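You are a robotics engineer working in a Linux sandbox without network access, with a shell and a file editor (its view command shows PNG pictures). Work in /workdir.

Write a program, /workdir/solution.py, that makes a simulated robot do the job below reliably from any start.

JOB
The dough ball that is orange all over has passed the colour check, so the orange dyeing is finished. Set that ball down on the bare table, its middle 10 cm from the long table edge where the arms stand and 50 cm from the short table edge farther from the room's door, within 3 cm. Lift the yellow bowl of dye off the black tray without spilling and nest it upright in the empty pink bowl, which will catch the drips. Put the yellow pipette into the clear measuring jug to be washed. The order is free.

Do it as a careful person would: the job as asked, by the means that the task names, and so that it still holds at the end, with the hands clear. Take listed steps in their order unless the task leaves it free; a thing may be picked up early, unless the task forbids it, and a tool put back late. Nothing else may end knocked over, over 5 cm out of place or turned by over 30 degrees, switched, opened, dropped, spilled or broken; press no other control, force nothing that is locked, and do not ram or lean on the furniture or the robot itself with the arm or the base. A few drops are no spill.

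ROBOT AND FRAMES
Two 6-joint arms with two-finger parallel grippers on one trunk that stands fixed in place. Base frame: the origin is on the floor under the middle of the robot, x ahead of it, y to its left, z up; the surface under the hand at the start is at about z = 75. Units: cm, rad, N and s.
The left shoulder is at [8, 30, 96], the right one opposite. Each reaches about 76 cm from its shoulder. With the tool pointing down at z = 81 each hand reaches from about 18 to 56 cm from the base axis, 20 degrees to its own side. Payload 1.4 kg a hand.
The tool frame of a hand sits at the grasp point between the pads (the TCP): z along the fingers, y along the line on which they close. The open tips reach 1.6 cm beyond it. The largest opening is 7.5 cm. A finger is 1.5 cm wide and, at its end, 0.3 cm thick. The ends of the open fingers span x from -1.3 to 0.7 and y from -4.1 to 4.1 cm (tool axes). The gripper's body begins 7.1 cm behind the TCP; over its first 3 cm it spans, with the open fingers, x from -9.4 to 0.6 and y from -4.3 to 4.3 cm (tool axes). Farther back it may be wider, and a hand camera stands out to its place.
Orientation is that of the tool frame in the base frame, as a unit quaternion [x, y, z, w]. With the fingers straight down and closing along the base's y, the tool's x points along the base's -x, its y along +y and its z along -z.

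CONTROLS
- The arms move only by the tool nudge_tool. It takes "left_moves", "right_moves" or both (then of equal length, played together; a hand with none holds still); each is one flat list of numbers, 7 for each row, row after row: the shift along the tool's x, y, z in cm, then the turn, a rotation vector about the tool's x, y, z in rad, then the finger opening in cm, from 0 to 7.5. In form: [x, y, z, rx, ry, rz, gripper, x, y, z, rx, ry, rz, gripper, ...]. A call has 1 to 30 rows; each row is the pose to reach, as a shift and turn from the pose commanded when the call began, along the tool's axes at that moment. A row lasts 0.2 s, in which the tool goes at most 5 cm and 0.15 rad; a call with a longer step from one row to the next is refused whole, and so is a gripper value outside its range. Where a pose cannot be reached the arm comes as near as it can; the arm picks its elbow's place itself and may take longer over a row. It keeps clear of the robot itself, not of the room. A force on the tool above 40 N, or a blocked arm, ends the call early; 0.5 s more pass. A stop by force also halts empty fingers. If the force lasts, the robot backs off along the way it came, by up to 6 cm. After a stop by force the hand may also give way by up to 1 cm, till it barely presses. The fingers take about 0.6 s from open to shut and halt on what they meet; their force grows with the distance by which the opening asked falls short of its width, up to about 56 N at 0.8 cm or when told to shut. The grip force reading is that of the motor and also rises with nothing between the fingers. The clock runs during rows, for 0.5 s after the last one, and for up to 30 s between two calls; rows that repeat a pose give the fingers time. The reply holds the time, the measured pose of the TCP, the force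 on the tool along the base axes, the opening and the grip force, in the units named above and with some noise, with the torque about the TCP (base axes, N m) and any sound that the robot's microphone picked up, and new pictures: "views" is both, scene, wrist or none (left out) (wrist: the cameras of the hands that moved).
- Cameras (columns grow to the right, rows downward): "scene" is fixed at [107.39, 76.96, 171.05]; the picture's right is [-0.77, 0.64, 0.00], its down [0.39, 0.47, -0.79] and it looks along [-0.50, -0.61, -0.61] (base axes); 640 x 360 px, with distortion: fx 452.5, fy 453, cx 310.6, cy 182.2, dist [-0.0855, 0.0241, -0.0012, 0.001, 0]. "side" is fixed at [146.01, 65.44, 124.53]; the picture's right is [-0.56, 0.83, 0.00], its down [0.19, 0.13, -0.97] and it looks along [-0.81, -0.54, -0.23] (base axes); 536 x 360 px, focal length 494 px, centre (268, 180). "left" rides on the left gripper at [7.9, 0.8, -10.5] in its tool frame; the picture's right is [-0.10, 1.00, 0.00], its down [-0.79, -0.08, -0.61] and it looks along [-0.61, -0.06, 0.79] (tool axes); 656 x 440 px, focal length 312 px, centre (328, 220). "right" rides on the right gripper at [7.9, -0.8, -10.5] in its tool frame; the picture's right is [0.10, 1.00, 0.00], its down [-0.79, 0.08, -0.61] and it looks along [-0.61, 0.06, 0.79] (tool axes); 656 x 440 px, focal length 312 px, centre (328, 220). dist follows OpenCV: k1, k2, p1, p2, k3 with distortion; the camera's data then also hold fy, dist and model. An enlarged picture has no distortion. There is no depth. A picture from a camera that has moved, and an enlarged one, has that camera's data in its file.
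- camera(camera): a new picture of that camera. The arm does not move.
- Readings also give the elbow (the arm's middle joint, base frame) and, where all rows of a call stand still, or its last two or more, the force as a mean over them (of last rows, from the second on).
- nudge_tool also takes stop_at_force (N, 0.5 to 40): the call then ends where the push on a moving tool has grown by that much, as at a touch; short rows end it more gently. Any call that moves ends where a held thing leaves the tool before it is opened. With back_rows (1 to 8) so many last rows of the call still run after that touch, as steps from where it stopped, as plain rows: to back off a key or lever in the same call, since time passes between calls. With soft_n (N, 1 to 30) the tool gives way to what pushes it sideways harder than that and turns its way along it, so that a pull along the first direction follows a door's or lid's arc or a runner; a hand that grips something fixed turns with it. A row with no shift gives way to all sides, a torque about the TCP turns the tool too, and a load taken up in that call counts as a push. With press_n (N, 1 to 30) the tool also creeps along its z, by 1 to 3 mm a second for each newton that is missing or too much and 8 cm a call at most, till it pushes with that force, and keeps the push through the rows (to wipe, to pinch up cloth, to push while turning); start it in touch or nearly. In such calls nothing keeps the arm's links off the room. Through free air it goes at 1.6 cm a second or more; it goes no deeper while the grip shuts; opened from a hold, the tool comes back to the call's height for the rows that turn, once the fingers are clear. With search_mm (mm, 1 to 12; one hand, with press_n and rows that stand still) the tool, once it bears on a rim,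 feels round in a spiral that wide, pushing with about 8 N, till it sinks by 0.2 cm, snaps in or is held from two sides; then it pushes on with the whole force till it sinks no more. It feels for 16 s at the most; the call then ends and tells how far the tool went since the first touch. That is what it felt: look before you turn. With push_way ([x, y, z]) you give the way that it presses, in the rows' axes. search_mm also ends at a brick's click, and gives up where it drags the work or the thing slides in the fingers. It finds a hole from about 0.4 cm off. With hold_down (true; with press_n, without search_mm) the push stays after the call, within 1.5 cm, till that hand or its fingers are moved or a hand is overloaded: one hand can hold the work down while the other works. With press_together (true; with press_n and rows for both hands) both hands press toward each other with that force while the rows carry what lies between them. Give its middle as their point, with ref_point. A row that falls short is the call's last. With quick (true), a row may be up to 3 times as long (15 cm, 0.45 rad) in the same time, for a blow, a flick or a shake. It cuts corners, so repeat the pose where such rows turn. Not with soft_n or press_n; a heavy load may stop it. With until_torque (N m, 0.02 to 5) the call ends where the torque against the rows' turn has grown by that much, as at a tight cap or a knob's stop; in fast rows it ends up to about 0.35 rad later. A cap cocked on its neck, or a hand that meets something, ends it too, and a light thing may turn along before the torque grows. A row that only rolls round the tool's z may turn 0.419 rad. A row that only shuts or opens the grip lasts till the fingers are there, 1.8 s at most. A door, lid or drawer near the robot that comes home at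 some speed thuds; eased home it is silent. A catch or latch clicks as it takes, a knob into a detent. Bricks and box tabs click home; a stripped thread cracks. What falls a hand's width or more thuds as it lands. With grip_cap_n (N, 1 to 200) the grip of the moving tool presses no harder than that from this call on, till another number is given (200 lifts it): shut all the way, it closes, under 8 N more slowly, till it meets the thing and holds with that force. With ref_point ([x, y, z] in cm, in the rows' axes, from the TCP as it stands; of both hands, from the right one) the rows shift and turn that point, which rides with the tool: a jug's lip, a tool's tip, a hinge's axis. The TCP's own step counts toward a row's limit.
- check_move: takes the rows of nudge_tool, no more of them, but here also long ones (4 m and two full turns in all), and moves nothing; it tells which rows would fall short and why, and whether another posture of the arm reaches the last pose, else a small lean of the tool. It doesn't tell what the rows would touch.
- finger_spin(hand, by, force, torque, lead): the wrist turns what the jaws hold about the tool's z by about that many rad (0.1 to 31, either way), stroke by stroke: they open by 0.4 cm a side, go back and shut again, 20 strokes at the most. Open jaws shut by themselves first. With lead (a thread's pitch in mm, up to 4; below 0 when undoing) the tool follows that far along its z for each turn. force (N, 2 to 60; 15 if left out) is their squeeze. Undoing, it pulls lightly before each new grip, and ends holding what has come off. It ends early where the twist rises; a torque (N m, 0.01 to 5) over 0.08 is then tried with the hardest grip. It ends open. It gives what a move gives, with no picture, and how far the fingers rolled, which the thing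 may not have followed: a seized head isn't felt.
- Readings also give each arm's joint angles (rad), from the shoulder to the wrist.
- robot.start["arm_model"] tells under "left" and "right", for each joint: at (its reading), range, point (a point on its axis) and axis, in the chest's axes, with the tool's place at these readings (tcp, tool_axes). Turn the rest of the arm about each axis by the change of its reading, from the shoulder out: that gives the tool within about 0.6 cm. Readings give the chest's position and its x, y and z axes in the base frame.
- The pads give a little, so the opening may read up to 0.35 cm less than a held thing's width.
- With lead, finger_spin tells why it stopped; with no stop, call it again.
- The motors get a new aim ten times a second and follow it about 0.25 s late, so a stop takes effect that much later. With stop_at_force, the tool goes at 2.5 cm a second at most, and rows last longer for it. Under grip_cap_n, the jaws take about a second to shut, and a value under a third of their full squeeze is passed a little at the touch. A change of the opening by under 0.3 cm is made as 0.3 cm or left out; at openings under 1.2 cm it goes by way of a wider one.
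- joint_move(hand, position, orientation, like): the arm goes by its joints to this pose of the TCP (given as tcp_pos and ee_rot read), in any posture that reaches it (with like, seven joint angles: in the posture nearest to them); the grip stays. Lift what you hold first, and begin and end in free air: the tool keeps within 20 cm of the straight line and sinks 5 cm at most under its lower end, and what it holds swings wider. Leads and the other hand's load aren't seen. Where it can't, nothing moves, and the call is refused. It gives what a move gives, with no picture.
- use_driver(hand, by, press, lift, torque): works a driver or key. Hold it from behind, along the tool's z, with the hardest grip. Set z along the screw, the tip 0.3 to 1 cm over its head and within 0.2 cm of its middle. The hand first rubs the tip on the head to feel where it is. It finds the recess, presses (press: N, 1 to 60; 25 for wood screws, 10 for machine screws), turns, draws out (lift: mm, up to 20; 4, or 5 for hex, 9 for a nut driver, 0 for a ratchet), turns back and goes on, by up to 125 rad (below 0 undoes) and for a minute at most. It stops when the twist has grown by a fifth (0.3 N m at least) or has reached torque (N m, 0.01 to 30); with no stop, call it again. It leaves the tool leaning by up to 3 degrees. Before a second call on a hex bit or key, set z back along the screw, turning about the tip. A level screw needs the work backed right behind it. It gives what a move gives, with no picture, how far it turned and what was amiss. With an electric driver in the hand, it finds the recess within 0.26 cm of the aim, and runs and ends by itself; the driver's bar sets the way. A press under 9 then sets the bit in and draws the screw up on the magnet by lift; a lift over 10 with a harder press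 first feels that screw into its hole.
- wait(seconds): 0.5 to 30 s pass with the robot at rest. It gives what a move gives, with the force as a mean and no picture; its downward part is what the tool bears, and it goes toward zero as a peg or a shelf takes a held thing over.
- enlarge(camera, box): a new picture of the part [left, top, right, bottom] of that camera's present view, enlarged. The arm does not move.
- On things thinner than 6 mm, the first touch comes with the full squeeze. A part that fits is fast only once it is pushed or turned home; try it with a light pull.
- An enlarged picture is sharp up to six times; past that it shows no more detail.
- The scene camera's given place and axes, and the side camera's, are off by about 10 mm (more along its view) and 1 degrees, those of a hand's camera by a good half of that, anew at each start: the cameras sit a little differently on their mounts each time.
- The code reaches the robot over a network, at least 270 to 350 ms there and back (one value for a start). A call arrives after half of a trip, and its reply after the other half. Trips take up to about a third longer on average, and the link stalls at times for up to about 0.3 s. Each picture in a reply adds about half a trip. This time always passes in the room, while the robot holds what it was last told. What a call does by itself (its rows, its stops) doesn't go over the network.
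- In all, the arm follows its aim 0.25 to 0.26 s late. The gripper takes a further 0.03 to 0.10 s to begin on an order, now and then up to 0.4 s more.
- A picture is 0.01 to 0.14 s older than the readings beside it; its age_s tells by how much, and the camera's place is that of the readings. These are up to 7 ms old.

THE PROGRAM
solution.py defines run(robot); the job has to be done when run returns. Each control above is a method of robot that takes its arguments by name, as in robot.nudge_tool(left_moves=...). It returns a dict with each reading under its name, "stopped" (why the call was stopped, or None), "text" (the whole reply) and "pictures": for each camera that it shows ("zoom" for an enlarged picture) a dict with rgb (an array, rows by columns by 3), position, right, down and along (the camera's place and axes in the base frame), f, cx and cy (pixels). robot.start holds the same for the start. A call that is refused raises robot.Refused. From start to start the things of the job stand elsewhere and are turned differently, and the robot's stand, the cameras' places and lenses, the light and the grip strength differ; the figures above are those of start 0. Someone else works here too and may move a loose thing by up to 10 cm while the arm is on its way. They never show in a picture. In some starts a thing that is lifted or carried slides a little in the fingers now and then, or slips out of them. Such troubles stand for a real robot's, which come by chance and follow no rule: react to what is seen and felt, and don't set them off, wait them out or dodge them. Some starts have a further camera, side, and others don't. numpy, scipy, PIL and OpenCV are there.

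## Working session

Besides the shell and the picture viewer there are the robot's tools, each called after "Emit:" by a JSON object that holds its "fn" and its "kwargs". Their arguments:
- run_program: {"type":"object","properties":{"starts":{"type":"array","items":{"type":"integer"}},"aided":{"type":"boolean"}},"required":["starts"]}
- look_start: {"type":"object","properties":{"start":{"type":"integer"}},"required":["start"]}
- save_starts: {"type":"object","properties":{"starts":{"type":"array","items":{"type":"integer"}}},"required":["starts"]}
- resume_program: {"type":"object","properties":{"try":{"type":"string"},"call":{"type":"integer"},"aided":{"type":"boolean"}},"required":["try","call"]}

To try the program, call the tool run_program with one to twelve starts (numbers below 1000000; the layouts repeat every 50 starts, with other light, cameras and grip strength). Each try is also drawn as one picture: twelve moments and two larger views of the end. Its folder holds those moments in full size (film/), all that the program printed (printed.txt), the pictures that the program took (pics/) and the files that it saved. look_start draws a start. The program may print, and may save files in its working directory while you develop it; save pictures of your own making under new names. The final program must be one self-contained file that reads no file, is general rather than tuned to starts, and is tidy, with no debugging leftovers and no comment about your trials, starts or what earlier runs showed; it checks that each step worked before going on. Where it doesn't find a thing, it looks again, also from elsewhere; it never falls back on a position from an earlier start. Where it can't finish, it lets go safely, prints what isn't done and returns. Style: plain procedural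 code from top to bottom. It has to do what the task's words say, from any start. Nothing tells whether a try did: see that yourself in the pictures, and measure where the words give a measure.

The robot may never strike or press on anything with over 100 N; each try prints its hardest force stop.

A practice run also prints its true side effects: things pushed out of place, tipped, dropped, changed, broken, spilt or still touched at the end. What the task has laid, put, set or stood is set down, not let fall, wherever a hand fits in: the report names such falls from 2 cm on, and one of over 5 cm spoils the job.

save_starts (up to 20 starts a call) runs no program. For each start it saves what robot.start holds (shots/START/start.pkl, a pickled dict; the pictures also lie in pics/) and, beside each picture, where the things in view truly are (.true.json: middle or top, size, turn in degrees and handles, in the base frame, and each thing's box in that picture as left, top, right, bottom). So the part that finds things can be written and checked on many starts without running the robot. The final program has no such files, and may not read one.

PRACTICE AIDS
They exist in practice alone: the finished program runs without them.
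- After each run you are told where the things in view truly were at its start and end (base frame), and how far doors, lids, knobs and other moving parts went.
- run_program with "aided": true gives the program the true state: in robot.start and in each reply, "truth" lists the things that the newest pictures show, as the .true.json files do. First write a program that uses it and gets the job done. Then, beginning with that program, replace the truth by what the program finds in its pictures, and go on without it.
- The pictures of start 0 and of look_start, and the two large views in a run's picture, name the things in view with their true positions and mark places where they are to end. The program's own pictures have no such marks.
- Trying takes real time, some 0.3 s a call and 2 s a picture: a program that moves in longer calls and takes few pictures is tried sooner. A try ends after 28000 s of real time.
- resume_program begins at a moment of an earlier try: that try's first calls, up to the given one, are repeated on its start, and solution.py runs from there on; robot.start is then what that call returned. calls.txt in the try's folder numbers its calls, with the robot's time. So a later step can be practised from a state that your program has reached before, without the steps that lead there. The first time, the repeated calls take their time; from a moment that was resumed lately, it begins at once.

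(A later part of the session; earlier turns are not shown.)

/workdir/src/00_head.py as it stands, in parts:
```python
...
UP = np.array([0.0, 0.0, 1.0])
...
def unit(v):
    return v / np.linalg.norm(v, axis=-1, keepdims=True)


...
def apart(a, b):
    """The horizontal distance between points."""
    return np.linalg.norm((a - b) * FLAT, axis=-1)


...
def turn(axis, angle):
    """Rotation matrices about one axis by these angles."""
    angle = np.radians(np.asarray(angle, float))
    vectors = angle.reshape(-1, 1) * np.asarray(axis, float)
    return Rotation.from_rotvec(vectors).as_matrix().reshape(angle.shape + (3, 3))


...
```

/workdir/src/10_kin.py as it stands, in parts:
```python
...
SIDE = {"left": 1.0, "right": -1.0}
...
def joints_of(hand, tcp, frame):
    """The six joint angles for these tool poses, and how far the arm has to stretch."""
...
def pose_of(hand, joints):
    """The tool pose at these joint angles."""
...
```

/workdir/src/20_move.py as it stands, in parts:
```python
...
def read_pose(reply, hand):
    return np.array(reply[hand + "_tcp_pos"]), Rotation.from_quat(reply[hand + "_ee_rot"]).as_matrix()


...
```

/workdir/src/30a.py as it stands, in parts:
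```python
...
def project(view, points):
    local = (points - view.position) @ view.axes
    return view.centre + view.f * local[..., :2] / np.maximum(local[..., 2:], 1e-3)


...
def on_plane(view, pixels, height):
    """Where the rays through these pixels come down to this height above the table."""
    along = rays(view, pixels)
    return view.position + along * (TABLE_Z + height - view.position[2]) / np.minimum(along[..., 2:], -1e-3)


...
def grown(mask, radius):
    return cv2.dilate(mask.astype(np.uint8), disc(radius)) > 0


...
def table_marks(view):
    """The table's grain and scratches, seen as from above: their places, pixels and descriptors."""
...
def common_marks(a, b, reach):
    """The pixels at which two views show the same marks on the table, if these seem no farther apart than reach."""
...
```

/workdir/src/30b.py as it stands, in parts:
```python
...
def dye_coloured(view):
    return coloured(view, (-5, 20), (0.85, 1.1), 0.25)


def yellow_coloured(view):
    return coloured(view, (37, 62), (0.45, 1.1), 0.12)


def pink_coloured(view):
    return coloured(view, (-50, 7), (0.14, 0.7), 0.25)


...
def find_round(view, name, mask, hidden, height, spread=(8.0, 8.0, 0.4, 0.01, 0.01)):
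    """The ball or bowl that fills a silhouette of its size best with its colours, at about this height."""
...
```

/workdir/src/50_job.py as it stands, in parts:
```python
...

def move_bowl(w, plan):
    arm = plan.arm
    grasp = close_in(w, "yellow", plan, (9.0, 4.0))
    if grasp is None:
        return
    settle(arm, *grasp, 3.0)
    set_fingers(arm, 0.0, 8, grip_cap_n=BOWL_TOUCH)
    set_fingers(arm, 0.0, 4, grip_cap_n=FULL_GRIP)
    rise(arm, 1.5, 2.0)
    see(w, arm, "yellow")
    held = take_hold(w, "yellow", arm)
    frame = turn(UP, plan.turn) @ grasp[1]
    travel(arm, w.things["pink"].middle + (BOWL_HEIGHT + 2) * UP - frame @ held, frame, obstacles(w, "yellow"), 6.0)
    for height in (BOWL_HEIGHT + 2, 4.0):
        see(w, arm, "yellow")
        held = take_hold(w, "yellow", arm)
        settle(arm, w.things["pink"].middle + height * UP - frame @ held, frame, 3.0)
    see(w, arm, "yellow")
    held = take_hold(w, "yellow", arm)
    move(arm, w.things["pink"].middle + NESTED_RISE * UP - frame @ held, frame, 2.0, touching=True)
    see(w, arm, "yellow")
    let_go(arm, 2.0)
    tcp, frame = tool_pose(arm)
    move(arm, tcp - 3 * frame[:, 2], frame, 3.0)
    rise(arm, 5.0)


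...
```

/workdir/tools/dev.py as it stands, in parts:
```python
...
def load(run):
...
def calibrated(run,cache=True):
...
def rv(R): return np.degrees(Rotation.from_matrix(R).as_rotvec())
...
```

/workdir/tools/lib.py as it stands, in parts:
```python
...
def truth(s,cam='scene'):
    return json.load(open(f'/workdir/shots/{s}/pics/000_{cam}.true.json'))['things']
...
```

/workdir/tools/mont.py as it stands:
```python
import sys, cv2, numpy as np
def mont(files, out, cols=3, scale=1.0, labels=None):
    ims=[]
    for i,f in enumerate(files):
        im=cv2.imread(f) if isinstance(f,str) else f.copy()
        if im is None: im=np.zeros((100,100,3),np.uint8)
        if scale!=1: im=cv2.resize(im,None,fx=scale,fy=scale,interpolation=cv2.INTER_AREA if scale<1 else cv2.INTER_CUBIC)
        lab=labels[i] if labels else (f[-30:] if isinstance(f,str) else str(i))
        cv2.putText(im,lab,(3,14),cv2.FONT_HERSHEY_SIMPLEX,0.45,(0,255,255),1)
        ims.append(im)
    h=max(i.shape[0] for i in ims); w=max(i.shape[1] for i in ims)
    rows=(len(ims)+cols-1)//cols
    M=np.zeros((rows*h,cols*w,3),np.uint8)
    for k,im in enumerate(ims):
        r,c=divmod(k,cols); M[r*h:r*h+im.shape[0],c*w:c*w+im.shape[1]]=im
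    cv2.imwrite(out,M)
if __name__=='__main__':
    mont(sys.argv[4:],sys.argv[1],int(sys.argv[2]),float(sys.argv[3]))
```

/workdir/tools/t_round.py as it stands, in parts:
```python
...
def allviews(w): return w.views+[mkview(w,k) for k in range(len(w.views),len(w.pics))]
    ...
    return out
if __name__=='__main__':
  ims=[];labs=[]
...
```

View /tmp/m.png

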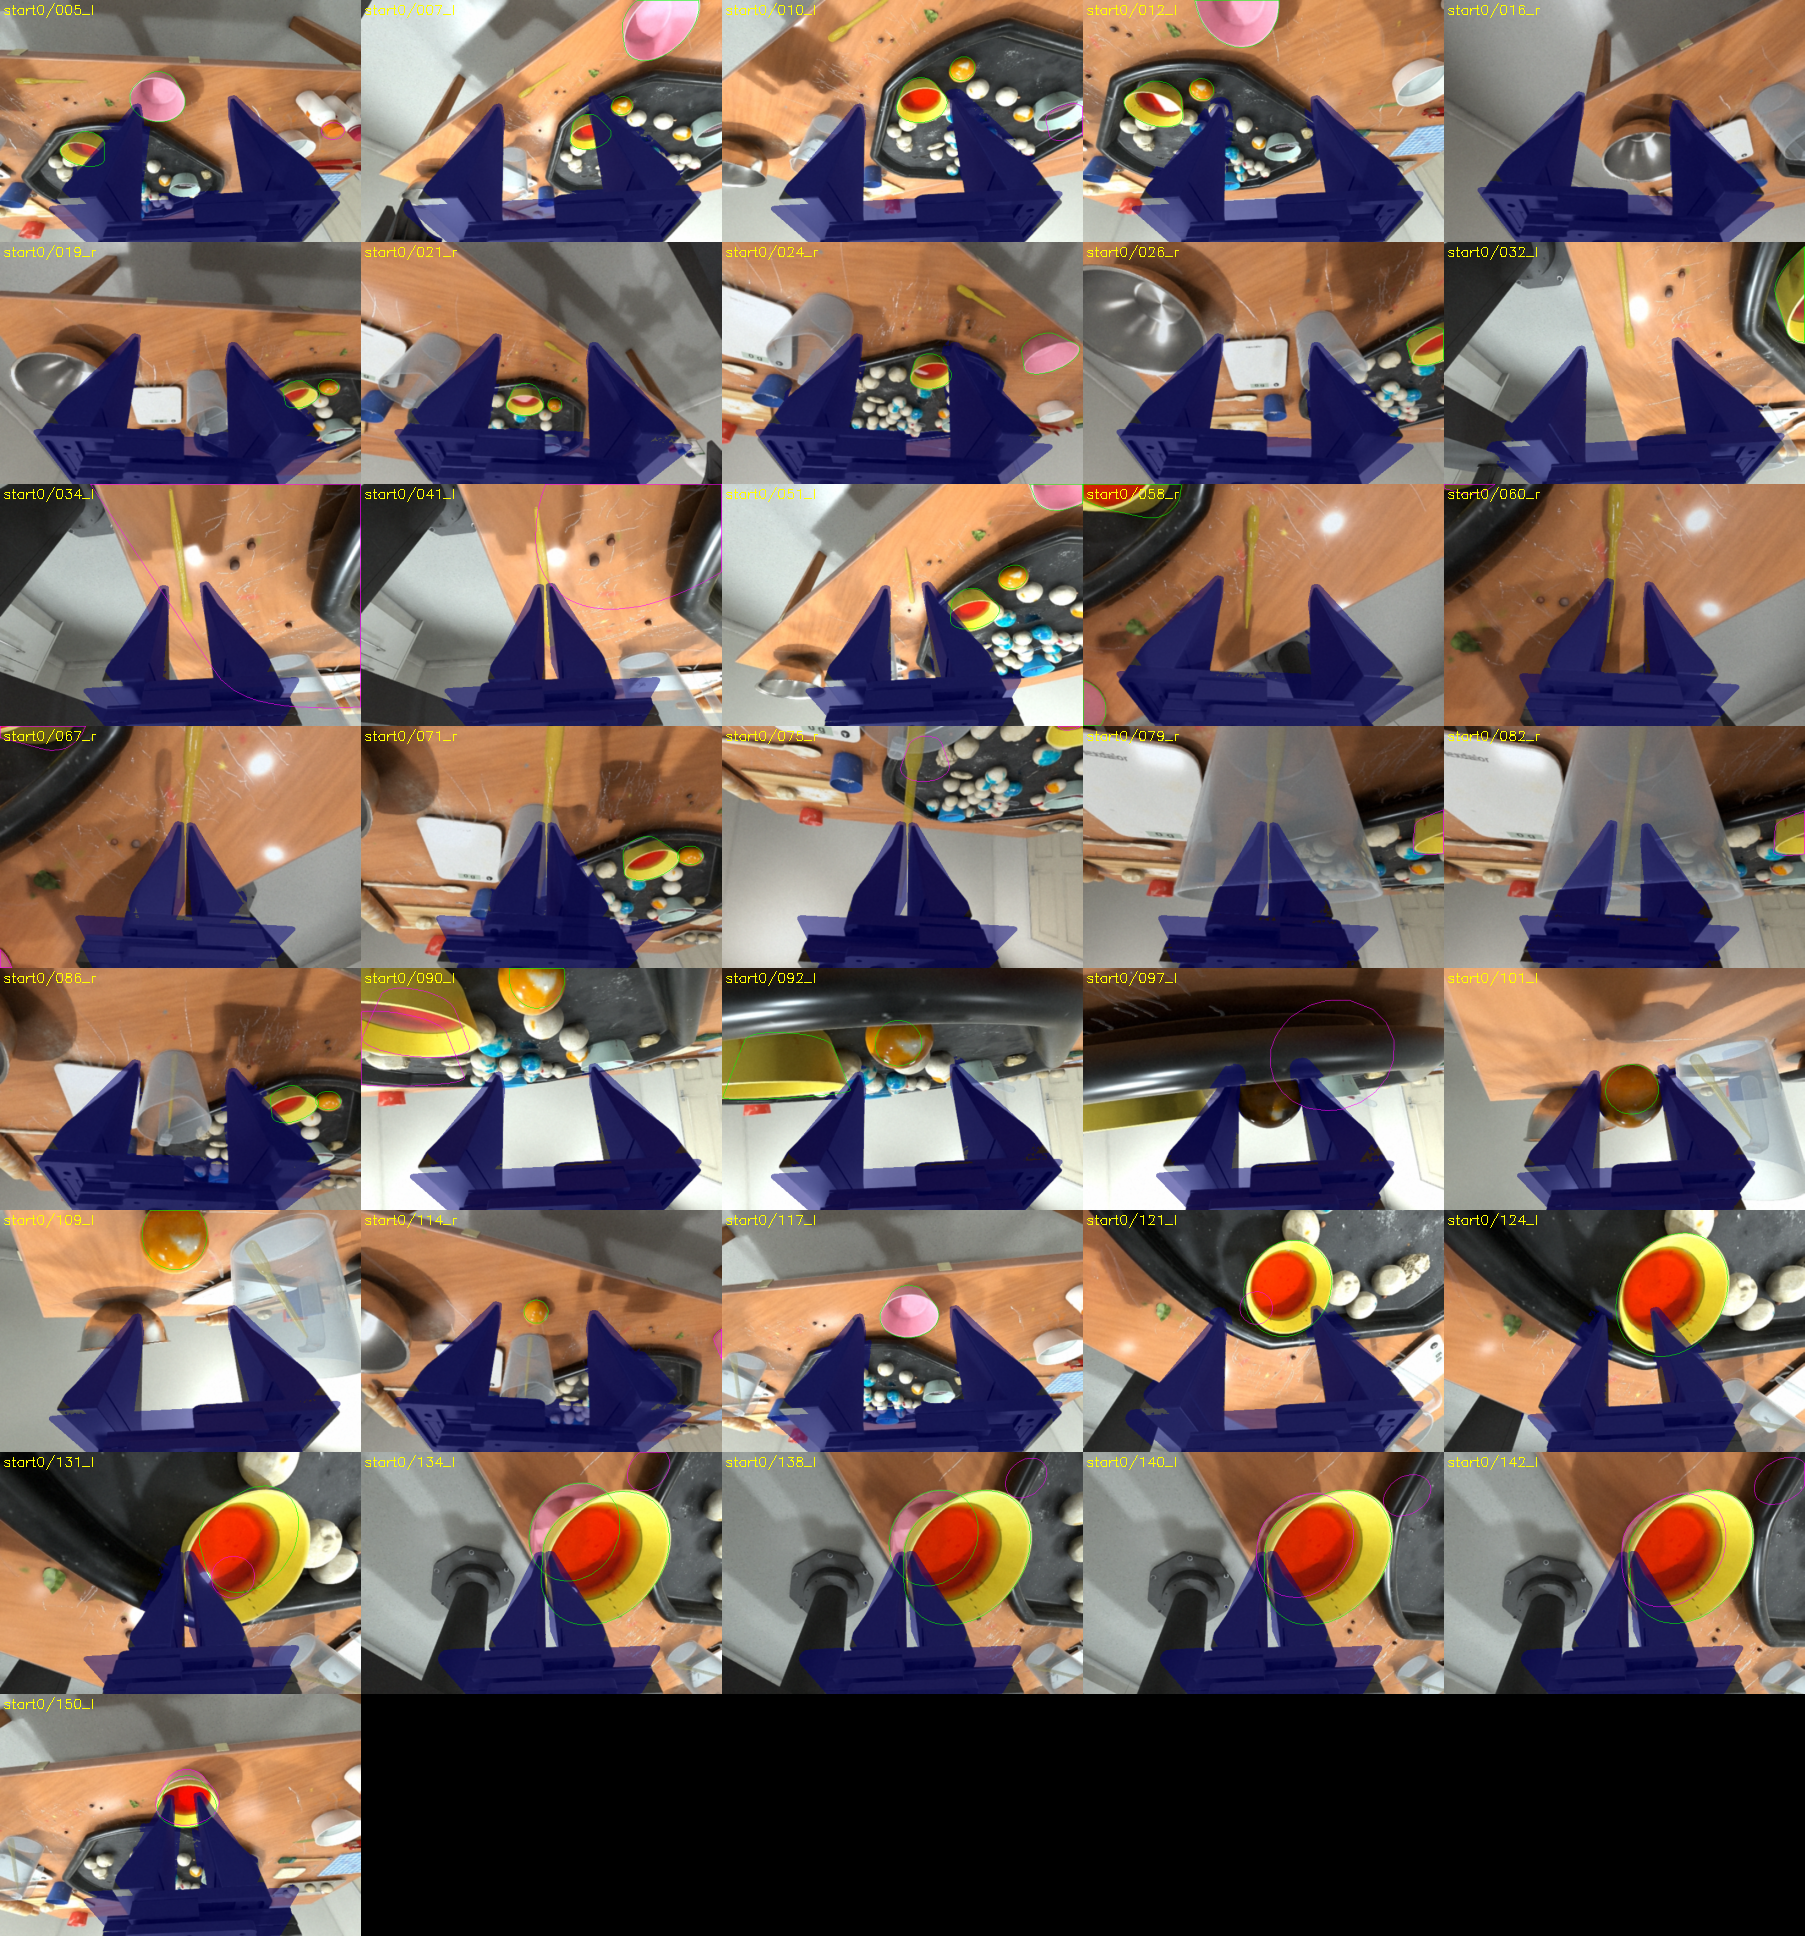

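```bash
cd /workdir/tools && cat > truepose.py <<'EOF'
# truth-anchored free bundle adjustment of all pictures of a run -> runs/X/truepose.pkl
from dev import *
from t_round import allviews
from scipy.sparse import lil_matrix
def solve(run):
    w=calibrated(run); V=allviews(w)
    peas={tuple(t['centre']) for v in V for t in v.all if 'chickpea' in t['name']}; peas=np.array(sorted(peas))
    base=[(v.tcp.copy(),v.frame.copy()) for v in V]; X=np.zeros((len(V),6))
    def put(X):
        for v,(p,f),x in zip(V,base,X):
            v.tcp=p+x[:3]; v.frame=f@Rotation.from_rotvec(x[3:]*0.02).as_matrix(); v.position=v.tcp+v.frame@(v.eye+v.arm.mount); v.axes=v.frame@v.eye_axes
    for reach in (3,1.0):
        M=[table_marks(v) for v in V]; idx={id(v):k for k,v in enumerate(V)}
        links=[l for l in (common_marks(a,b,reach) for k,a in enumerate(M) for b in M[:k] if k<9 or idx[id(b.view)]<9 or k-idx[id(b.view)]<3) if l]
        links=[(a,b,p[::len(p)//30+1],q[::len(p)//30+1]) for a,b,p,q in links]
        anchors=[]
        for v in V:
            for name,mask in (('pink',pink_coloured(v)),('yellow',yellow_coloured(v)|dye_coloured(v))):
                if name not in v.truth: continue
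                hid=v.hidden|grown(yellow_coloured(v),3) if name=='pink' else v.hidden
                f=find_round(v,name,mask,hid,v.truth[name].middle[2]-75,(8,8,2,.01,.01))
                if f and f.cover>(0.55 if name=='pink' else 0.7) and f.fill>0.7 and np.linalg.norm(f.middle-v.truth[name].middle)<2.5 and 'move_bowl' not in v.chain and (name=='pink' or apart(f.middle,v.position)<1.1*(v.position[2]-75)):
                    anchors.append((v,(f.middle+2.7*UP-v.position)@v.axes,v.truth[name].middle+2.7*UP))
        def res(x):
            X=x.reshape(-1,6); put(X); out=[(X*0.25).ravel()]
            for a,b,p,q in links: r=(project(b,on_plane(a,p,0.))-q).ravel()*2; out.append(r/(1+(r/2)**2)**.25)
            for v,loc,t in anchors:
                e=(t-v.position)@v.axes-loc; u=unit(loc); al=e@u; r=np.r_[(e-al*u)/0.06,al/(0.02*np.linalg.norm(loc))]; out.append(r/(1+(r/2)**2)**.25)
            return np.concatenate(out)
        n=len(res(X.ravel())); S=lil_matrix((n,X.size),dtype=int); S[np.arange(X.size),np.arange(X.size)]=1; k=X.size
        for a,b,p,q in links:
            for v in (a,b): S[k:k+p.size,6*idx[id(v)]:6*idx[id(v)]+6]=1
            k+=p.size
        for v,_,_ in anchors: S[k:k+4,6*idx[id(v)]:6*idx[id(v)]+6]=1; k+=4
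        from scipy.optimize._numdiff import approx_derivative,group_columns
        g=group_columns(S); x=X.ravel()
        for it in range(12):
            J=approx_derivative(res,x,method='2-point',abs_step=1e-4,sparsity=(S.tocsr(),g)); H=(J.T@J).toarray(); x=x-np.linalg.solve(H+1e-3*np.eye(len(H)),J.T@res(x))
        r=res(x); X=x.reshape(-1,6)
    sd=np.sqrt(np.diag(np.linalg.inv(H))).reshape(-1,6)
    out=[dict(name=v.name,hand=v.arm.hand,chain=v.chain,read=v.read,tcp=v.tcp,frame=v.frame,sd=s,mount=v.arm.mount) for v,s in zip(V,sd)]
    pickle.dump(out,open(f'/workdir/runs/{run}/truepose.pkl','wb'))
    print(run,len(links),len(anchors),'res',np.median(abs(r[X.size:]))/2,'anchor miss',np.median([np.linalg.norm(v.position+v.axes@loc-t) for v,loc,t in anchors]),flush=True)
if __name__=='__main__':
    for run in sys.argv[1:]: solve(run)
EOF
export OMP_NUM_THREADS=1; (python3 truepose.py 007_start0 008_start2 008_start5 008_start9 & python3 truepose.py 008_start27 008_start30 008_start18 007_start6; wait) 2>&1 | tail -20
cat > t_err.py <<'EOF'
from dev import *
for run in sys.argv[1:]:
  P=pickle.load(open(f'/workdir/runs/{run}/truepose.pkl','rb'))
  for h in SIDE:
    print(run,h)
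    for p in P:
        if p['hand']!=h or p['sd'][:3].max()>0.4: continue
        q=joints_of(h,*p['read'])[0]; q2=joints_of(h,p['tcp'],p['frame'])[0]
        print(' ',p['name'][-5:],p['chain'].split('>')[-2][:7].ljust(7),q.round().astype(int),'arm',((p['tcp']-p['read'][0])@turn(UP,q[0])).round(1),'rot',rv(p['read'][1].T@p['frame']).round(1),'dq',(q2-q).round(1))
EOF
python3 t_err.py 007_start0 008_start27
```

```text
007_start0 146 5 res 0.41013351754127103 anchor miss 0.2163554748196456
008_start27 197 9 res 0.3808061593704369 anchor miss 0.9887613348036021
008_start2 132 6 res 0.34917089185542594 anchor miss 0.6187867071717783
008_start30 106 1 res 0.31205845612943883 anchor miss 3.5978999801266687
008_start5 169 10 res 0.3490493514084327 anchor miss 1.1245879592148216
008_start18 164 7 res 0.3577810415238333 anchor miss 1.0352586488654312
008_start9 161 4 res 0.33756809822342426 anchor miss 0.838563898547827
007_start6 167 7 res 0.3281558530686328 anchor miss 0.653436245453308
007_start0 left
  005_l survey  [ 10  88 -84   4   0   0] arm [-0.3 -0.   0.1] rot [-0.5  1.3  0.7] dq [-0.5 -0.5  0.8 -1.6  0.6  0.2]
  007_l survey  [-30  78 -68   0   0   0] arm [0.1 0.3 0.3] rot [-1.4  1.5  0.5] dq [-0.3 -1.8  2.9 -2.6  1.4  0.1]
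  010_l survey  [-22  53 -36  -2   0   0] arm [0.1 0.1 0.2] rot [-1.2  1.6  0.9] dq [-0.4 -3.   5.5 -4.1  1.3  0.5]
  012_l survey  [  5  60 -47   2   0   0] arm [-0.2 -0.1  0.2] rot [-0.7  1.7  0.7] dq [-0.4 -1.8  3.5 -3.3  0.8  0.3]
  032_l close_i [-29  49 -63  21 -13  60] arm [0.2 0.3 0.4] rot [0.3 2.6 0.2] dq [-0.4 -1.8  3.9 -3.6  2.2  0.1]
  034_l close_i [-29  45 -69  31 -13  60] arm [0.2 0.5 0.1] rot [0.6 1.7 0.5] dq [ 0.2 -1.6  3.2 -3.   1.1  1. ]
  041_l take_pi [-29  45 -68  30 -13  60] arm [0.2 0.5 0.1] rot [0.7 2.  0.3] dq [ 0.1 -1.9  3.6 -3.4  1.3  0.8]
  051_l look_at [-32  68 -67  12   0   0] arm [0.3 0.5 0.3] rot [-1.1  2.2  0.5] dq [ 0.2 -3.1  5.1 -4.2  1.1  0.6]
  117_l look_at [  1  94 -98  16   0  -1] arm [-0.2  0.2  0.2] rot [-0.7  1.3  0.5] dq [-0.2 -0.7  1.2 -1.8  0.8  0.3]
  121_l close_i [-24  32 -26  13   7 100] arm [-0.1  0.3 -0.1] rot [1.  0.5 0.3] dq [ 0.1 -1.3  2.3 -1.9  0.6  0.3]
  124_l close_i [-24  31 -39  25   7 100] arm [-0.4  0.4 -0.7] rot [ 1.1 -0.7 -1. ] dq [ 0.6 -0.8  0.4 -0.8 -0.7 -0.5]
  131_l move_bo [-24  29 -42  31   7  99] arm [-1.1  0.  -2.2] rot [ 2.1 -2.4 -2.2] dq [ 0.6 -1.1 -1.5  0.2 -2.3 -1.8]
  134_l move_bo [  -4   84 -113   46    5  105] arm [-0.1 -0.3  0.3] rot [1.3 0.3 0.9] dq [-0.9 -0.3  1.2 -2.2  0.9 -0. ]
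  138_l move_bo [  -3   84 -114   47    5  105] arm [-0.2 -0.4  0.1] rot [1.3 0.2 0.7] dq [-1.1 -0.3  0.8 -1.8  0.9 -0.4]
  140_l move_bo [  -3   80 -118   56    5  105] arm [-0.1 -0.4 -0.2] rot [ 0.9 -0.   0.8] dq [-0.8 -0.6  0.5 -0.8  0.5 -0. ]
  142_l move_bo [  -3   76 -120   63    5  105] arm [-0.  -0.3  0.1] rot [1.5 0.1 0.9] dq [-0.9 -0.5  1.4 -2.4  0.7 -0. ]
  150_l look_at [  1  93 -97  17   0   0] arm [-0.3 -0.1  0.2] rot [-0.8  1.3  0.8] dq [-0.8 -0.5  0.9 -1.7  0.9  0. ]
007_start0 right
  016_r survey  [-35  88 -83   6   0   0] arm [0.5 0.9 0. ] rot [-3.1  4.3  0.5] dq [-0.  -5.2  5.6 -4.7  3.1  0.4]
  019_r survey  [  0  87 -78  -2   0   1] arm [ 0.1 -0.4  0.4] rot [-2.3  3.8  0.8] dq [-2.1 -3.9  4.8 -4.8  2.6 -1.3]
  021_r survey  [ 35  78 -68  -1   0   0] arm [-0.7 -1.3  0.1] rot [-2.   3.9  0.7] dq [-3.3 -2.3  2.8 -4.6  2.4 -2.6]
  024_r survey  [ 25  54 -37  -1   0   0] arm [-0.2 -1.   0.1] rot [-2.5  4.6  0.4] dq [ -2.2  -7.6  13.4 -10.5   2.9  -1.9]
  026_r survey  [ -5  60 -47   2   0   0] arm [0.5 0.1 0.2] rot [-2.2  4.6  0.5] dq [ -0.8  -8.2  14.  -10.4   2.4  -0.4]
  058_r close_i [ 53  26 -31   9 -30 -98] arm [-1.1 -1.8 -0.9] rot [-3.4 -2.2 -1.4] dq [-2.5 -1.3  1.4 -3.   1.8 -2.2]
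  060_r close_i [ 53  24 -38  19 -30 -97] arm [-1.  -2.1 -0.9] rot [-4.  -3.3 -1.5] dq [-3.  -2.5  4.3 -5.2  2.8 -2.6]
  067_r take_pi [ 52  23 -35  18 -30 -97] arm [-0.9 -1.7 -1.3] rot [-4.  -2.1 -1.9] dq [-2.2 -3.   4.2 -4.7  1.6 -2.1]
  071_r look_at [ 10  50 -39   2   0   0] arm [ 0.1 -0.7  0. ] rot [-2.4  4.4  0.4] dq [ -1.7  -7.9  13.9 -10.4   2.6  -1.4]
  086_r look_at [ 10  50 -40   2   1  -1] arm [ 0.1 -0.7  0.1] rot [-2.2  4.1  0.9] dq [-1.7 -7.  12.4 -9.6  2.4 -1. ]
  114_r look_at [ 11  82 -86  16   0   0] arm [ 0.1 -0.9  0.3] rot [-2.3  4.4  0.8] dq [-2.7 -4.2  5.7 -5.9  2.7 -2. ]
008_start27 left
  005_l survey  [ 10  88 -84   3   0   0] arm [-0.2 -0.2  0.3] rot [0.8 2.1 2.8] dq [-0.5 -1.6  2.2 -2.7 -0.7  2.3]
  008_l survey  [-30  78 -68   0   0   0] arm [-0.1  0.4  0. ] rot [0.  2.2 2.6] dq [ 0.3 -2.1  2.6 -2.8 -0.   2.9]
  010_l survey  [-22  53 -35  -2   0   0] arm [-0.1  0.2  0. ] rot [0.1 2.3 3. ] dq [-0.  -3.4  5.9 -4.8 -0.   3. ]
  013_l survey  [  5  59 -47   2   0   1] arm [-0.2  0.   0.1] rot [0.8 2.3 2.8] dq [ 0.1 -2.6  4.4 -4.2 -0.7  2.9]
  097_l close_i [-15  44 -54  34  -5  10] arm [-0.1  1.1  0.4] rot [-0.1  2.5  3.1] dq [ 0.8 -2.2  5.3 -5.6  0.3  4. ]
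  108_l move_ba [-43  48 -74  44  18 -44] arm [-0.3  0.9 -0.4] rot [-2.1  2.2  3.5] dq [ 0.9 -2.6  4.2 -4.5 -0.1  3.5]
  115_l move_ba [-43  52 -70  37  18 -44] arm [-0.2  0.7 -0.5] rot [-2.4  2.   3.7] dq [ 0.5 -3.1  4.5 -4.6  0.3  3.2]
  117_l look_at [-39  80 -83  16   0   0] arm [-0.1  0.4  0.1] rot [0.  2.7 2.9] dq [ 0.3 -2.3  3.  -3.3 -0.   3.2]
  144_l look_at [   4   99 -102   16    0    0] arm [-0.2 -0.1  0.1] rot [0.6 2.  2.5] dq [-0.4 -1.4  1.6 -2.2 -0.5  2.1]
  147_l close_i [-27  39 -38  16  -3 103] arm [ 0.1  0.6 -0.2] rot [ 2.  -0.4  2.8] dq [ 0.7 -2.5  4.6 -4.2 -0.   3.6]
  149_l close_i [-27  38 -49  28  -4 102] arm [ 0.2  0.7 -0.3] rot [ 2.4 -0.6  3.1] dq [ 0.9 -3.   5.4 -5.  -0.2  4.1]
  155_l move_bo [-27  36 -52  31  -3 103] arm [ 0.2  0.4 -0.4] rot [ 2.3 -0.6  3.5] dq [ 0.6 -2.6  4.5 -4.4 -0.1  4.2]
  172_l look_at [   4   99 -102   16    0    0] arm [-0.2 -0.1  0.1] rot [0.8 1.9 3. ] dq [-0.3 -1.3  1.3 -1.8 -0.7  2.6]
008_start27 right
  017_r survey  [-35  88 -83   5   0   0] arm [ 0.2  0.9 -0.1] rot [2.3 3.4 4. ] dq [ 2.4 -3.8  3.8 -3.6 -2.5  6.4]
  019_r survey  [  0  87 -78  -1   0   1] arm [ 0.4 -0.5  0.1] rot [2.6 3.  4.1] dq [-0.2 -3.7  4.  -3.4 -2.5  4. ]
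  022_r survey  [ 35  79 -68   0   0   0] arm [-0.3 -1.3  0.1] rot [2.9 3.  3.9] dq [-1.3 -2.2  2.8 -3.6 -2.7  2.8]
  024_r survey  [ 25  53 -37  -1   0   0] arm [ 0.1 -0.6 -0. ] rot [2.6 3.5 3.7] dq [-0.2 -6.3 11.  -8.2 -2.5  3.6]
  027_r survey  [ -5  59 -46   1   0   0] arm [ 0.4  0.3 -0.1] rot [2.4 3.3 3.8] dq [ 0.9 -5.8  9.2 -6.9 -2.5  4.7]
  032_r close_i [ 26  51 -67  16   0 -76] arm [-0.1 -1.   0.5] rot [-1.9  4.5  4.1] dq [-0.1 -3.3  5.9 -5.6 -3.7  4.2]
  035_r close_i [ 26  47 -74  27   0 -76] arm [-0.1 -1.2  0.5] rot [-1.8  3.9  4. ] dq [-0.5 -2.6  5.2 -5.4 -3.2  3.7]
  045_r take_pi [ 26  47 -72  26   0 -76] arm [-0.1 -1.1  0.5] rot [-2.   3.4  3.5] dq [-0.6 -2.8  5.4 -5.5 -2.7  3. ]
  060_r look_at [ 24  94 -98  16   0   0] arm [ 0.  -1.1  0.1] rot [2.8 3.2 4.1] dq [-1.3 -3.   3.1 -3.3 -2.5  2.9]
  064_r close_i [ 41  35 -50  -3 -25 -53] arm [ 0.4 -1.5  1.3] rot [-0.3  3.1  2.3] dq [-1.4 -3.3  7.5 -5.9 -2.7  1.9]
  066_r close_i [ 41  31 -54   6 -25 -53] arm [ 0.4 -1.1  1.1] rot [0.2 4.4 3. ] dq [-0.6 -3.6  7.1 -6.1 -3.8  3.6]
  076_r take_pi [ 41  31 -54   6 -25 -53] arm [ 0.3 -1.1  0.9] rot [0.6 4.3 3. ] dq [-0.5 -3.3  6.2 -5.2 -3.9  3.7]
  080_r look_at [  5  65 -64  11   0   0] arm [ 0.4 -0.2 -0. ] rot [2.6 3.4 3.7] dq [ 0.3 -4.5  6.6 -5.6 -2.5  4.2]
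  093_r look_at [  5  65 -64  11   0   0] arm [ 0.3 -0.1 -0. ] rot [2.6 3.3 3.9] dq [ 0.4 -4.4  6.4 -5.4 -2.6  4.4]
  121_r close_i [ 40  54 -70  37   0   0] arm [-0.5 -1.2 -0.2] rot [2.7 3.3 3.9] dq [-1.  -2.   3.4 -4.7 -2.3  3.1]
  123_r close_i [ 40  49 -72  43   0   0] arm [-0.5 -1.  -0.2] rot [2.9 3.6 3.7] dq [-0.6 -2.3  4.1 -5.4 -2.7  3.2]
  129_r move_ba [ 40  45 -70  44   0   0] arm [-0.5 -1.2 -0.3] rot [2.8 3.7 4. ] dq [-0.8 -2.4  4.1 -5.5 -2.5  3.2]
  132_r move_ba [  4  63 -99  57   2  -6] arm [ 0.3 -0.2 -0.1] rot [1.7 3.8 3.9] dq [ 0.  -3.2  5.4 -5.9 -1.9  3.9]
  138_r move_ba [  5  68 -96  49   2  -6] arm [ 0.2 -0.2 -0.3] rot [2.2 3.5 4.3] dq [ 0.3 -3.2  4.5 -4.6 -2.5  4.5]
  140_r look_at [   5   96 -100   16    0    0] arm [ 0.3 -0.6  0. ] rot [2.6 3.2 4.1] dq [-0.3 -3.7  3.5 -3.1 -2.4  3.9]
```

```bash
cd /workdir/tools && cat > t_model.py <<'EOF'
from dev import *
from t_round import allviews
def gn(res,x,n=8):
    for it in range(n):
        r=res(x); J=np.column_stack([(res(x+1e-3*e)-r)/1e-3 for e in np.eye(len(x))]); x=x-np.linalg.solve(J.T@J,J.T@r)
    return x,res(x)
def signs(w):
    # direction in which each joint last moved, from the previous survey pose
    for a in w.arms:
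        prev=joints_of(a.hand,*read_pose(a.robot.start,a.hand))[0]
        for v in w.views:
            if v.arm is a: v.q=joints_of(a.hand,*v.read)[0]; v.sign=np.clip((v.q-prev)/1.0,-1,1); prev=v.q
for run in sys.argv[1:]:
    w=calibrated(run); V=w.views; signs(w)
    M=[table_marks(v) for v in V]; links=list(filter(None,(common_marks(a,b,1.0) for k,a in enumerate(M) for b in M[:k])))
    f0=V[0].f; c0=V[0].centre.copy()
    for model in ('free','free+lens','rigid','rigid+lens','rigid+lash','joints','joints+lash','rigid+gain','rigid+lash+lens'):
        free=model.startswith('free')
        def res(x):
            A=x[:36].reshape(2,18); D=x[36:].reshape(-1,6)
            K={}
            for k,v in enumerate(V):
                a=A[w.arms.index(v.arm)]; dq=np.zeros(6)
                if 'lash' in model: dq[0]-=a[9]*0.5*v.sign[0]; dq[4]-=0
                if 'gain' in model: dq[0]+=a[10]*0.03*v.q[0]
                if 'joints' in model: dq+=a[12:18]*3
                p0,R0=pose_of(v.arm.hand,v.q); p,R=pose_of(v.arm.hand,v.q+dq)
                off=a[:3]*0.5*('joints' not in model); sk=a[3:6]*(0.07 if 'joints' not in model else 0.01)
                if free: off=off+D[k,:3]*0.5; sk=sk+D[k,3:]*0.02
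                v.tcp=v.read[0]+p-p0+off; v.frame=v.read[1]@R0.T@R@Rotation.from_rotvec(sk).as_matrix(); v.position=v.tcp+v.frame@(v.eye+v.arm.mount); v.axes=v.frame@v.eye_axes
                v.f=f0*(1+0.02*a[6]*('lens' in model)); K[id(v)]=0.03*a[7]*('lens' in model)
            def und(v,p): d=(p-c0)/f0; return c0+f0*d*(1+K[id(v)]*(d*d).sum(1,keepdims=True))
            r=np.concatenate([(project(b,on_plane(a,und(a,p),0.))-und(b,q)).ravel() for a,b,p,q in links])
            return np.r_[x,r/(1+(r/2)**2)**.25]
        x,r=gn(res,np.zeros(36+54*free)); A=x[:36].reshape(2,18)
        print(run,model.ljust(16),'med %.3f'%np.median(abs(r[len(x):])),'off',(A[:,:3]*.5).ravel().round(1),'f%',A[:,6]*2,'k',A[:,7]*.03,'lash',A[:,9]*.5,'gain%',A[:,10]*3,('dq',(A[:,12:]*3).round(1).tolist()) if 'joints' in model else '',flush=True)
EOF
export OMP_NUM_THREADS=1; python3 t_model.py 007_start0 008_start9 > /tmp/a.txt & python3 t_model.py 008_start27 008_start30 > /tmp/b.txt; wait; cat /tmp/a.txt /tmp/b.txt
```

```text
007_start0 free             med 0.594 off [ 0.2  0.2  0.2 -0.1 -0.1 -0.2] f% [0. 0.] k [0. 0.] lash [0. 0.] gain% [0. 0.] 
007_start0 free+lens        med 0.619 off [ 0.4  0.3  0.1 -0.3 -0.2  0.1] f% [-0.14  1.61] k [ 0.   -0.01] lash [0. 0.] gain% [0. 0.] 
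007_start0 rigid            med 1.155 off [ 0.2  1.4  1.8  0.5 -0.9  2.1] f% [0. 0.] k [0. 0.] lash [0. 0.] gain% [0. 0.] 
007_start0 rigid+lens       med 0.679 off [-0.   0.6  0.3  0.6 -0.1 -0.7] f% [-2.49 -4.93] k [0.   0.01] lash [0. 0.] gain% [0. 0.] 
007_start0 rigid+lash       med 0.908 off [ 0.3  1.5  1.2  0.4 -1.   1.9] f% [0. 0.] k [0. 0.] lash [0.19 0.16] gain% [0. 0.] 
007_start0 joints           med 0.509 off [0. 0. 0. 0. 0. 0.] f% [0. 0.] k [0. 0.] lash [0. 0.] gain% [0. 0.] ('dq', [[-1.8, -0.6, 1.0, -3.9, 2.9, 0.9], [-0.2, -1.1, 1.2, -6.0, -0.5, 1.4]])
007_start0 joints+lash      med 0.538 off [0. 0. 0. 0. 0. 0.] f% [0. 0.] k [0. 0.] lash [0.14 0.13] gain% [0. 0.] ('dq', [[-1.1, -0.6, 1.5, -3.0, 1.4, 1.2], [-0.9, -1.2, 1.5, -5.2, 0.6, 1.0]])
007_start0 rigid+gain       med 0.929 off [ 0.3  1.3  1.5  0.3 -0.8  1.3] f% [0. 0.] k [0. 0.] lash [0. 0.] gain% [-0.62 -1.92] 
007_start0 rigid+lash+lens  med 0.570 off [-0.1  0.7  0.5  0.6 -0.3 -0.7] f% [-1.35 -5.03] k [0.   0.01] lash [0.18 0.02] gain% [0. 0.] 
008_start9 free             med 0.915 off [ 0.2 -0.9  0.4 -0.2  0.9  0.1] f% [0. 0.] k [0. 0.] lash [0. 0.] gain% [0. 0.] 
008_start9 free+lens        med 0.928 off [ 0.4 -0.8  0.3 -0.3  0.8  0.3] f% [1.02 2.08] k [-0.02 -0.01] lash [0. 0.] gain% [0. 0.] 
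008_start9 rigid            med 0.950 off [-0.3  0.1 -0.2  1.1  0.5  0.2] f% [0. 0.] k [0. 0.] lash [0. 0.] gain% [0. 0.] 
008_start9 rigid+lens       med 0.996 off [-0.8  0.2  1.7  1.   0.1  0.8] f% [3.25 1.12] k [-0.01 -0.  ] lash [0. 0.] gain% [0. 0.] 
008_start9 rigid+lash       med 0.940 off [-0.6  0.  -0.6  0.8  0.4 -0.2] f% [0. 0.] k [0. 0.] lash [0.12 0.18] gain% [0. 0.] 
008_start9 joints           med 1.486 off [0. 0. 0. 0. 0. 0.] f% [0. 0.] k [0. 0.] lash [0. 0.] gain% [0. 0.] ('dq', [[-3.0, -3.0, 2.8, -0.6, 4.8, -3.3], [0.8, -0.6, 1.5, -0.4, -2.3, 1.9]])
008_start9 joints+lash      med 1.329 off [0. 0. 0. 0. 0. 0.] f% [0. 0.] k [0. 0.] lash [0.27 0.14] gain% [0. 0.] ('dq', [[-1.9, -2.3, 1.8, 1.7, 1.8, -2.9], [-0.7, -0.6, 1.8, 0.1, -0.5, 1.5]])
008_start9 rigid+gain       med 1.203 off [-0.6 -0.3  0.3  0.6  0.4  0.8] f% [0. 0.] k [0. 0.] lash [0. 0.] gain% [1.87 1.16] 
008_start9 rigid+lash+lens  med 0.983 off [-0.9  0.1  1.1  0.9  0.   0.7] f% [5.1  1.26] k [-0.   -0.01] lash [0.31 0.17] gain% [0. 0.] 
008_start27 free             med 1.238 off [ 0.3  0.   1.  -0.4 -0.1 -0.1] f% [0. 0.] k [0. 0.] lash [0. 0.] gain% [0. 0.] 
008_start27 free+lens        med 1.094 off [-0.  -0.   0.8 -0.  -0.  -0.2] f% [ 0.93 -2.56] k [ 0. -0.] lash [0. 0.] gain% [0. 0.] 
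008_start27 rigid            med 1.059 off [ 0.7  1.3  1.8  0.1 -0.8  2.2] f% [0. 0.] k [0. 0.] lash [0. 0.] gain% [0. 0.] 
008_start27 rigid+lens       med 0.864 off [ 0.3  0.4  0.1 -0.  -0.1 -0.1] f% [-3.44 -3.17] k [0.   0.02] lash [0. 0.] gain% [0. 0.] 
008_start27 rigid+lash       med 0.867 off [ 0.5  1.3  1.4  0.1 -0.8  1.7] f% [0. 0.] k [0. 0.] lash [0.15 0.27] gain% [0. 0.] 
008_start27 joints           med 1.143 off [0. 0. 0. 0. 0. 0.] f% [0. 0.] k [0. 0.] lash [0. 0.] gain% [0. 0.] ('dq', [[0.0, 1.9, 0.3, -1.9, 0.6, 3.3], [2.4, 0.2, 0.4, -3.9, -6.6, 5.4]])
008_start27 joints+lash      med 1.619 off [0. 0. 0. 0. 0. 0.] f% [0. 0.] k [0. 0.] lash [ 0.15 -0.1 ] gain% [0. 0.] ('dq', [[0.3, 1.0, 1.1, -1.8, -0.7, 3.0], [1.8, -0.1, 0.6, -3.7, -5.5, 5.4]])
008_start27 rigid+gain       med 0.968 off [ 0.5  1.3  1.4  0.2 -0.8  2. ] f% [0. 0.] k [0. 0.] lash [0. 0.] gain% [-0.92 -0.57] 
008_start27 rigid+lash+lens  med 0.882 off [ 0.2  0.6  1.1  0.  -0.4  0.1] f% [-0.44 -2.77] k [0.   0.01] lash [0.17 0.3 ] gain% [0. 0.] 
008_start30 free             med 0.588 off [ 0.4 -0.   0.5 -0.4 -0.1  0.1] f% [0. 0.] k [0. 0.] lash [0. 0.] gain% [0. 0.] 
008_start30 free+lens        med 0.681 off [ 0.5  0.   0.6 -0.6 -0.2 -0. ] f% [-0.54  1.01] k [-0.01 -0.  ] lash [0. 0.] gain% [0. 0.] 
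008_start30 rigid            med 1.002 off [ 0.8  1.6  2.3  0.1 -0.6  1.4] f% [0. 0.] k [0. 0.] lash [0. 0.] gain% [0. 0.] 
008_start30 rigid+lens       med 0.721 off [ 0.9  0.7 -0.4  0.1  0.2  0.1] f% [-5.12 -1.8 ] k [0.01 0.  ] lash [0. 0.] gain% [0. 0.] 
008_start30 rigid+lash       med 0.684 off [ 0.6  1.6  1.7 -0.  -0.8  1.1] f% [0. 0.] k [0. 0.] lash [0.33 0.15] gain% [0. 0.] 
008_start30 joints           med 0.810 off [0. 0. 0. 0. 0. 0.] f% [0. 0.] k [0. 0.] lash [0. 0.] gain% [0. 0.] ('dq', [[-0.1, -0.3, 1.2, -6.2, 3.0, -1.7], [2.6, -1.1, 1.4, -3.5, -1.3, 3.1]])
008_start30 joints+lash      med 0.669 off [0. 0. 0. 0. 0. 0.] f% [0. 0.] k [0. 0.] lash [0.13 0.18] gain% [0. 0.] ('dq', [[0.7, 0.2, 1.5, -4.8, 2.0, -0.7], [1.3, -0.9, 1.8, -2.7, 1.0, 1.4]])
008_start30 rigid+gain       med 1.012 off [ 0.6  1.6  1.8  0.4 -0.5  1.4] f% [0. 0.] k [0. 0.] lash [0. 0.] gain% [-1.13  0.12] 
008_start30 rigid+lash+lens  med 0.666 off [ 0.6  0.9  0.5 -0.4 -0.3  0.4] f% [-2.73 -0.92] k [0. 0.] lash [0.23 0.14] gain% [0. 0.] 
```

```bash
cd /workdir/tools && python3 - <<'EOF'
s=open('t_model.py').read()
s=s.replace("x=x-np.linalg.solve(J.T@J,J.T@r)","W=1/(1+(r/(4 if it<3 else 1))**2); W[:len(x)]=1; x=x-np.linalg.solve(J.T@(W[:,None]*J),J.T@(W*r))").replace("np.r_[x,r/(1+(r/2)**2)**.25]","np.r_[x,r]").replace('n=8','n=10')
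s=s.replace("'rigid+gain','rigid+lash+lens')","'joints+lens','joints+lash+lens','rigid+lash+lens')")
open('t_model.py','w').write(s)
s=open('truepose.py').read()
EOF
export OMP_NUM_THREADS=1; python3 t_model.py 007_start0 008_start9 > /tmp/a.txt & python3 t_model.py 008_start27 008_start30 > /tmp/b.txt; wait; cat /tmp/a.txt /tmp/b.txt | sed 's/gain% \[0. 0.\]//; s/f% \[0. 0.\] k \[0. 0.\]//; s/lash \[0. 0.\]//; s/off \[0. 0. 0. 0. 0. 0.\]//'
```

```text
007_start0 free             med 0.360 off [-0.   0.3  0.4  0.  -0.3  0.1]    
007_start0 free+lens        med 0.362 off [-0.   0.3  0.3  0.  -0.3  0.1] f% [-0.3  -0.41] k [ 0. -0.]   
007_start0 rigid            med 1.257 off [-0.1  1.1  1.8  0.1 -1.1  2.1]    
007_start0 rigid+lens       med 0.690 off [-0.3  0.4  0.4  0.3 -0.4 -0.7] f% [-2.46 -4.92] k [0.   0.01]   
007_start0 rigid+lash       med 0.895 off [ 0.1  1.3  1.1 -0.1 -1.3  1.9]  lash [0.2  0.18]  
007_start0 joints           med 0.507     ('dq', [[-1.8, -0.7, 0.9, -3.9, 3.0, 0.6], [-0.2, -1.0, 1.0, -6.2, -0.2, 1.3]])
007_start0 joints+lash      med 0.444   lash [0.13 0.14]  ('dq', [[-1.3, -0.7, 1.5, -3.2, 1.7, 0.9], [-1.2, -1.0, 1.3, -5.7, 1.4, 1.0]])
007_start0 joints+lens      med 0.494  f% [-1.91 -1.35] k [0. 0.]   ('dq', [[-1.8, -0.8, 0.5, -1.8, 3.0, 0.6], [-0.5, -1.0, 0.6, -4.4, 0.1, 1.4]])
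007_start0 joints+lash+lens med 0.439  f% [-1.28 -0.69] k [0. 0.] lash [0.11 0.13]  ('dq', [[-1.3, -0.8, 1.1, -1.8, 1.7, 0.9], [-1.3, -1.0, 1.1, -4.9, 1.5, 1.0]])
007_start0 rigid+lash+lens  med 0.553 off [-0.3  0.5  0.4  0.3 -0.5 -0.7] f% [-1.41 -4.91] k [0.   0.01] lash [0.18 0.02]  
008_start9 free             med 0.304 off [-0.1 -0.4 -0.   0.1  0.4  0.2]    
008_start9 free+lens        med 0.295 off [-0.1 -0.4  0.1  0.1  0.4  0.1] f% [0.63 0.54] k [-0.01 -0.  ]   
008_start9 rigid            med 0.890 off [-0.8 -0.3 -0.3  0.8  0.3  0.2]    
008_start9 rigid+lens       med 0.742 off [-0.8  0.3  1.5  0.8 -0.3  0.8] f% [2.79 1.05] k [-0.01 -0.  ]   
008_start9 rigid+lash       med 0.784 off [-0.8 -0.2 -0.5  0.8  0.2 -0.1]  lash [0.06 0.14]  
008_start9 joints           med 0.449     ('dq', [[-2.0, -1.5, 2.5, 0.3, 1.9, -5.0], [0.2, -1.0, 1.8, -0.7, -2.4, 1.5]])
008_start9 joints+lash      med 0.372   lash [0.17 0.14]  ('dq', [[-1.3, -1.7, 2.7, 1.6, -0.1, -4.6], [-1.0, -1.1, 1.9, -0.3, -0.7, 1.2]])
008_start9 joints+lens      med 0.438  f% [-1.54 -1.02] k [0. 0.]   ('dq', [[-2.0, -1.6, 2.0, 2.0, 2.0, -5.1], [0.1, -1.1, 1.4, 0.7, -2.2, 1.5]])
008_start9 joints+lash+lens med 0.369  f% [-0.68 -0.33] k [-0. -0.] lash [0.18 0.14]  ('dq', [[-1.2, -1.7, 2.4, 2.2, -0.1, -4.6], [-1.0, -1.1, 1.9, 0.1, -0.7, 1.2]])
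008_start9 rigid+lash+lens  med 0.532 off [-0.6  0.5  1.   0.6 -0.5  1. ] f% [3.25 1.44] k [-0.02 -0.01] lash [0.2  0.17]  
008_start27 free             med 0.344 off [-0.   0.3  0.2  0.  -0.3  0.2]    
008_start27 free+lens        med 0.348 off [-0.1  0.3  0.3  0.1 -0.3  0.2] f% [ 0.68 -0.09] k [-0.  0.]   
008_start27 rigid            med 1.086 off [ 0.3  1.1  1.9 -0.3 -1.1  2.2]    
008_start27 rigid+lens       med 0.743 off [ 0.1  0.4  0.  -0.1 -0.4  0.1] f% [-3.44 -3.02] k [0.   0.02]   
008_start27 rigid+lash       med 0.853 off [ 0.2  1.1  1.4 -0.2 -1.1  1.7]  lash [0.14 0.3 ]  
008_start27 joints           med 0.547     ('dq', [[-0.8, -1.0, 1.6, -4.7, 0.1, 3.0], [1.5, -0.9, 1.1, -5.5, -5.2, 6.4]])
008_start27 joints+lash      med 0.450   lash [0.17 0.15]  ('dq', [[-0.3, -1.1, 1.8, -3.9, -1.0, 3.1], [0.5, -0.9, 1.3, -5.0, -3.7, 5.9]])
008_start27 joints+lens      med 0.539  f% [-0.95 -0.45] k [-0.    0.01]   ('dq', [[-0.7, -1.0, 1.3, -3.7, 0.0, 2.9], [1.4, -1.0, 1.0, -4.7, -5.1, 6.3]])
008_start27 joints+lash+lens med 0.447  f% [-0.63 -0.38] k [0. 0.] lash [0.17 0.14]  ('dq', [[-0.2, -1.1, 1.5, -3.3, -1.1, 3.0], [0.5, -1.0, 1.2, -4.4, -3.8, 5.9]])
008_start27 rigid+lash+lens  med 0.548 off [ 0.1  0.5 -0.  -0.1 -0.5  0.2] f% [-3.21 -2.91] k [0.   0.01] lash [0.07 0.25]  
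008_start30 free             med 0.283 off [-0.   0.2  0.1  0.  -0.2  0.1]    
008_start30 free+lens        med 0.278 off [-0.   0.2  0.2  0.  -0.2  0.1] f% [0.81 0.39] k [-0. -0.]   
008_start30 rigid            med 1.003 off [ 0.4  1.1  2.  -0.4 -1.1  1.4]    
008_start30 rigid+lens       med 0.704 off [ 0.4  0.2 -0.5 -0.4 -0.2 -0. ] f% [-5.39 -2.  ] k [0.01 0.  ]   
008_start30 rigid+lash       med 0.664 off [ 0.3  1.3  1.7 -0.3 -1.3  1.1]  lash [0.35 0.16]  
008_start30 joints           med 0.511     ('dq', [[-0.6, -1.6, 1.7, -7.2, 3.5, -1.0], [2.2, -1.1, 1.4, -3.6, -1.7, 2.9]])
008_start30 joints+lash      med 0.394   lash [0.13 0.16]  ('dq', [[0.1, -1.6, 2.3, -6.5, 2.7, -0.5], [1.2, -1.0, 1.9, -2.9, 0.4, 2.0]])
008_start30 joints+lens      med 0.503  f% [-1.28 -0.54] k [0. 0.]   ('dq', [[-0.5, -1.7, 1.5, -5.7, 3.4, -1.0], [2.1, -1.1, 1.2, -2.7, -1.7, 2.8]])
008_start30 joints+lash+lens med 0.388  f% [-0.11  0.07] k [-0.  0.] lash [0.13 0.17]  ('dq', [[0.1, -1.6, 2.3, -6.4, 2.8, -0.5], [1.2, -1.0, 1.9, -2.9, 0.4, 2.0]])
008_start30 rigid+lash+lens  med 0.495 off [ 0.4  0.6 -0.1 -0.4 -0.6  0.5] f% [-4.   -0.73] k [0.01 0.  ] lash [0.17 0.16]  
```

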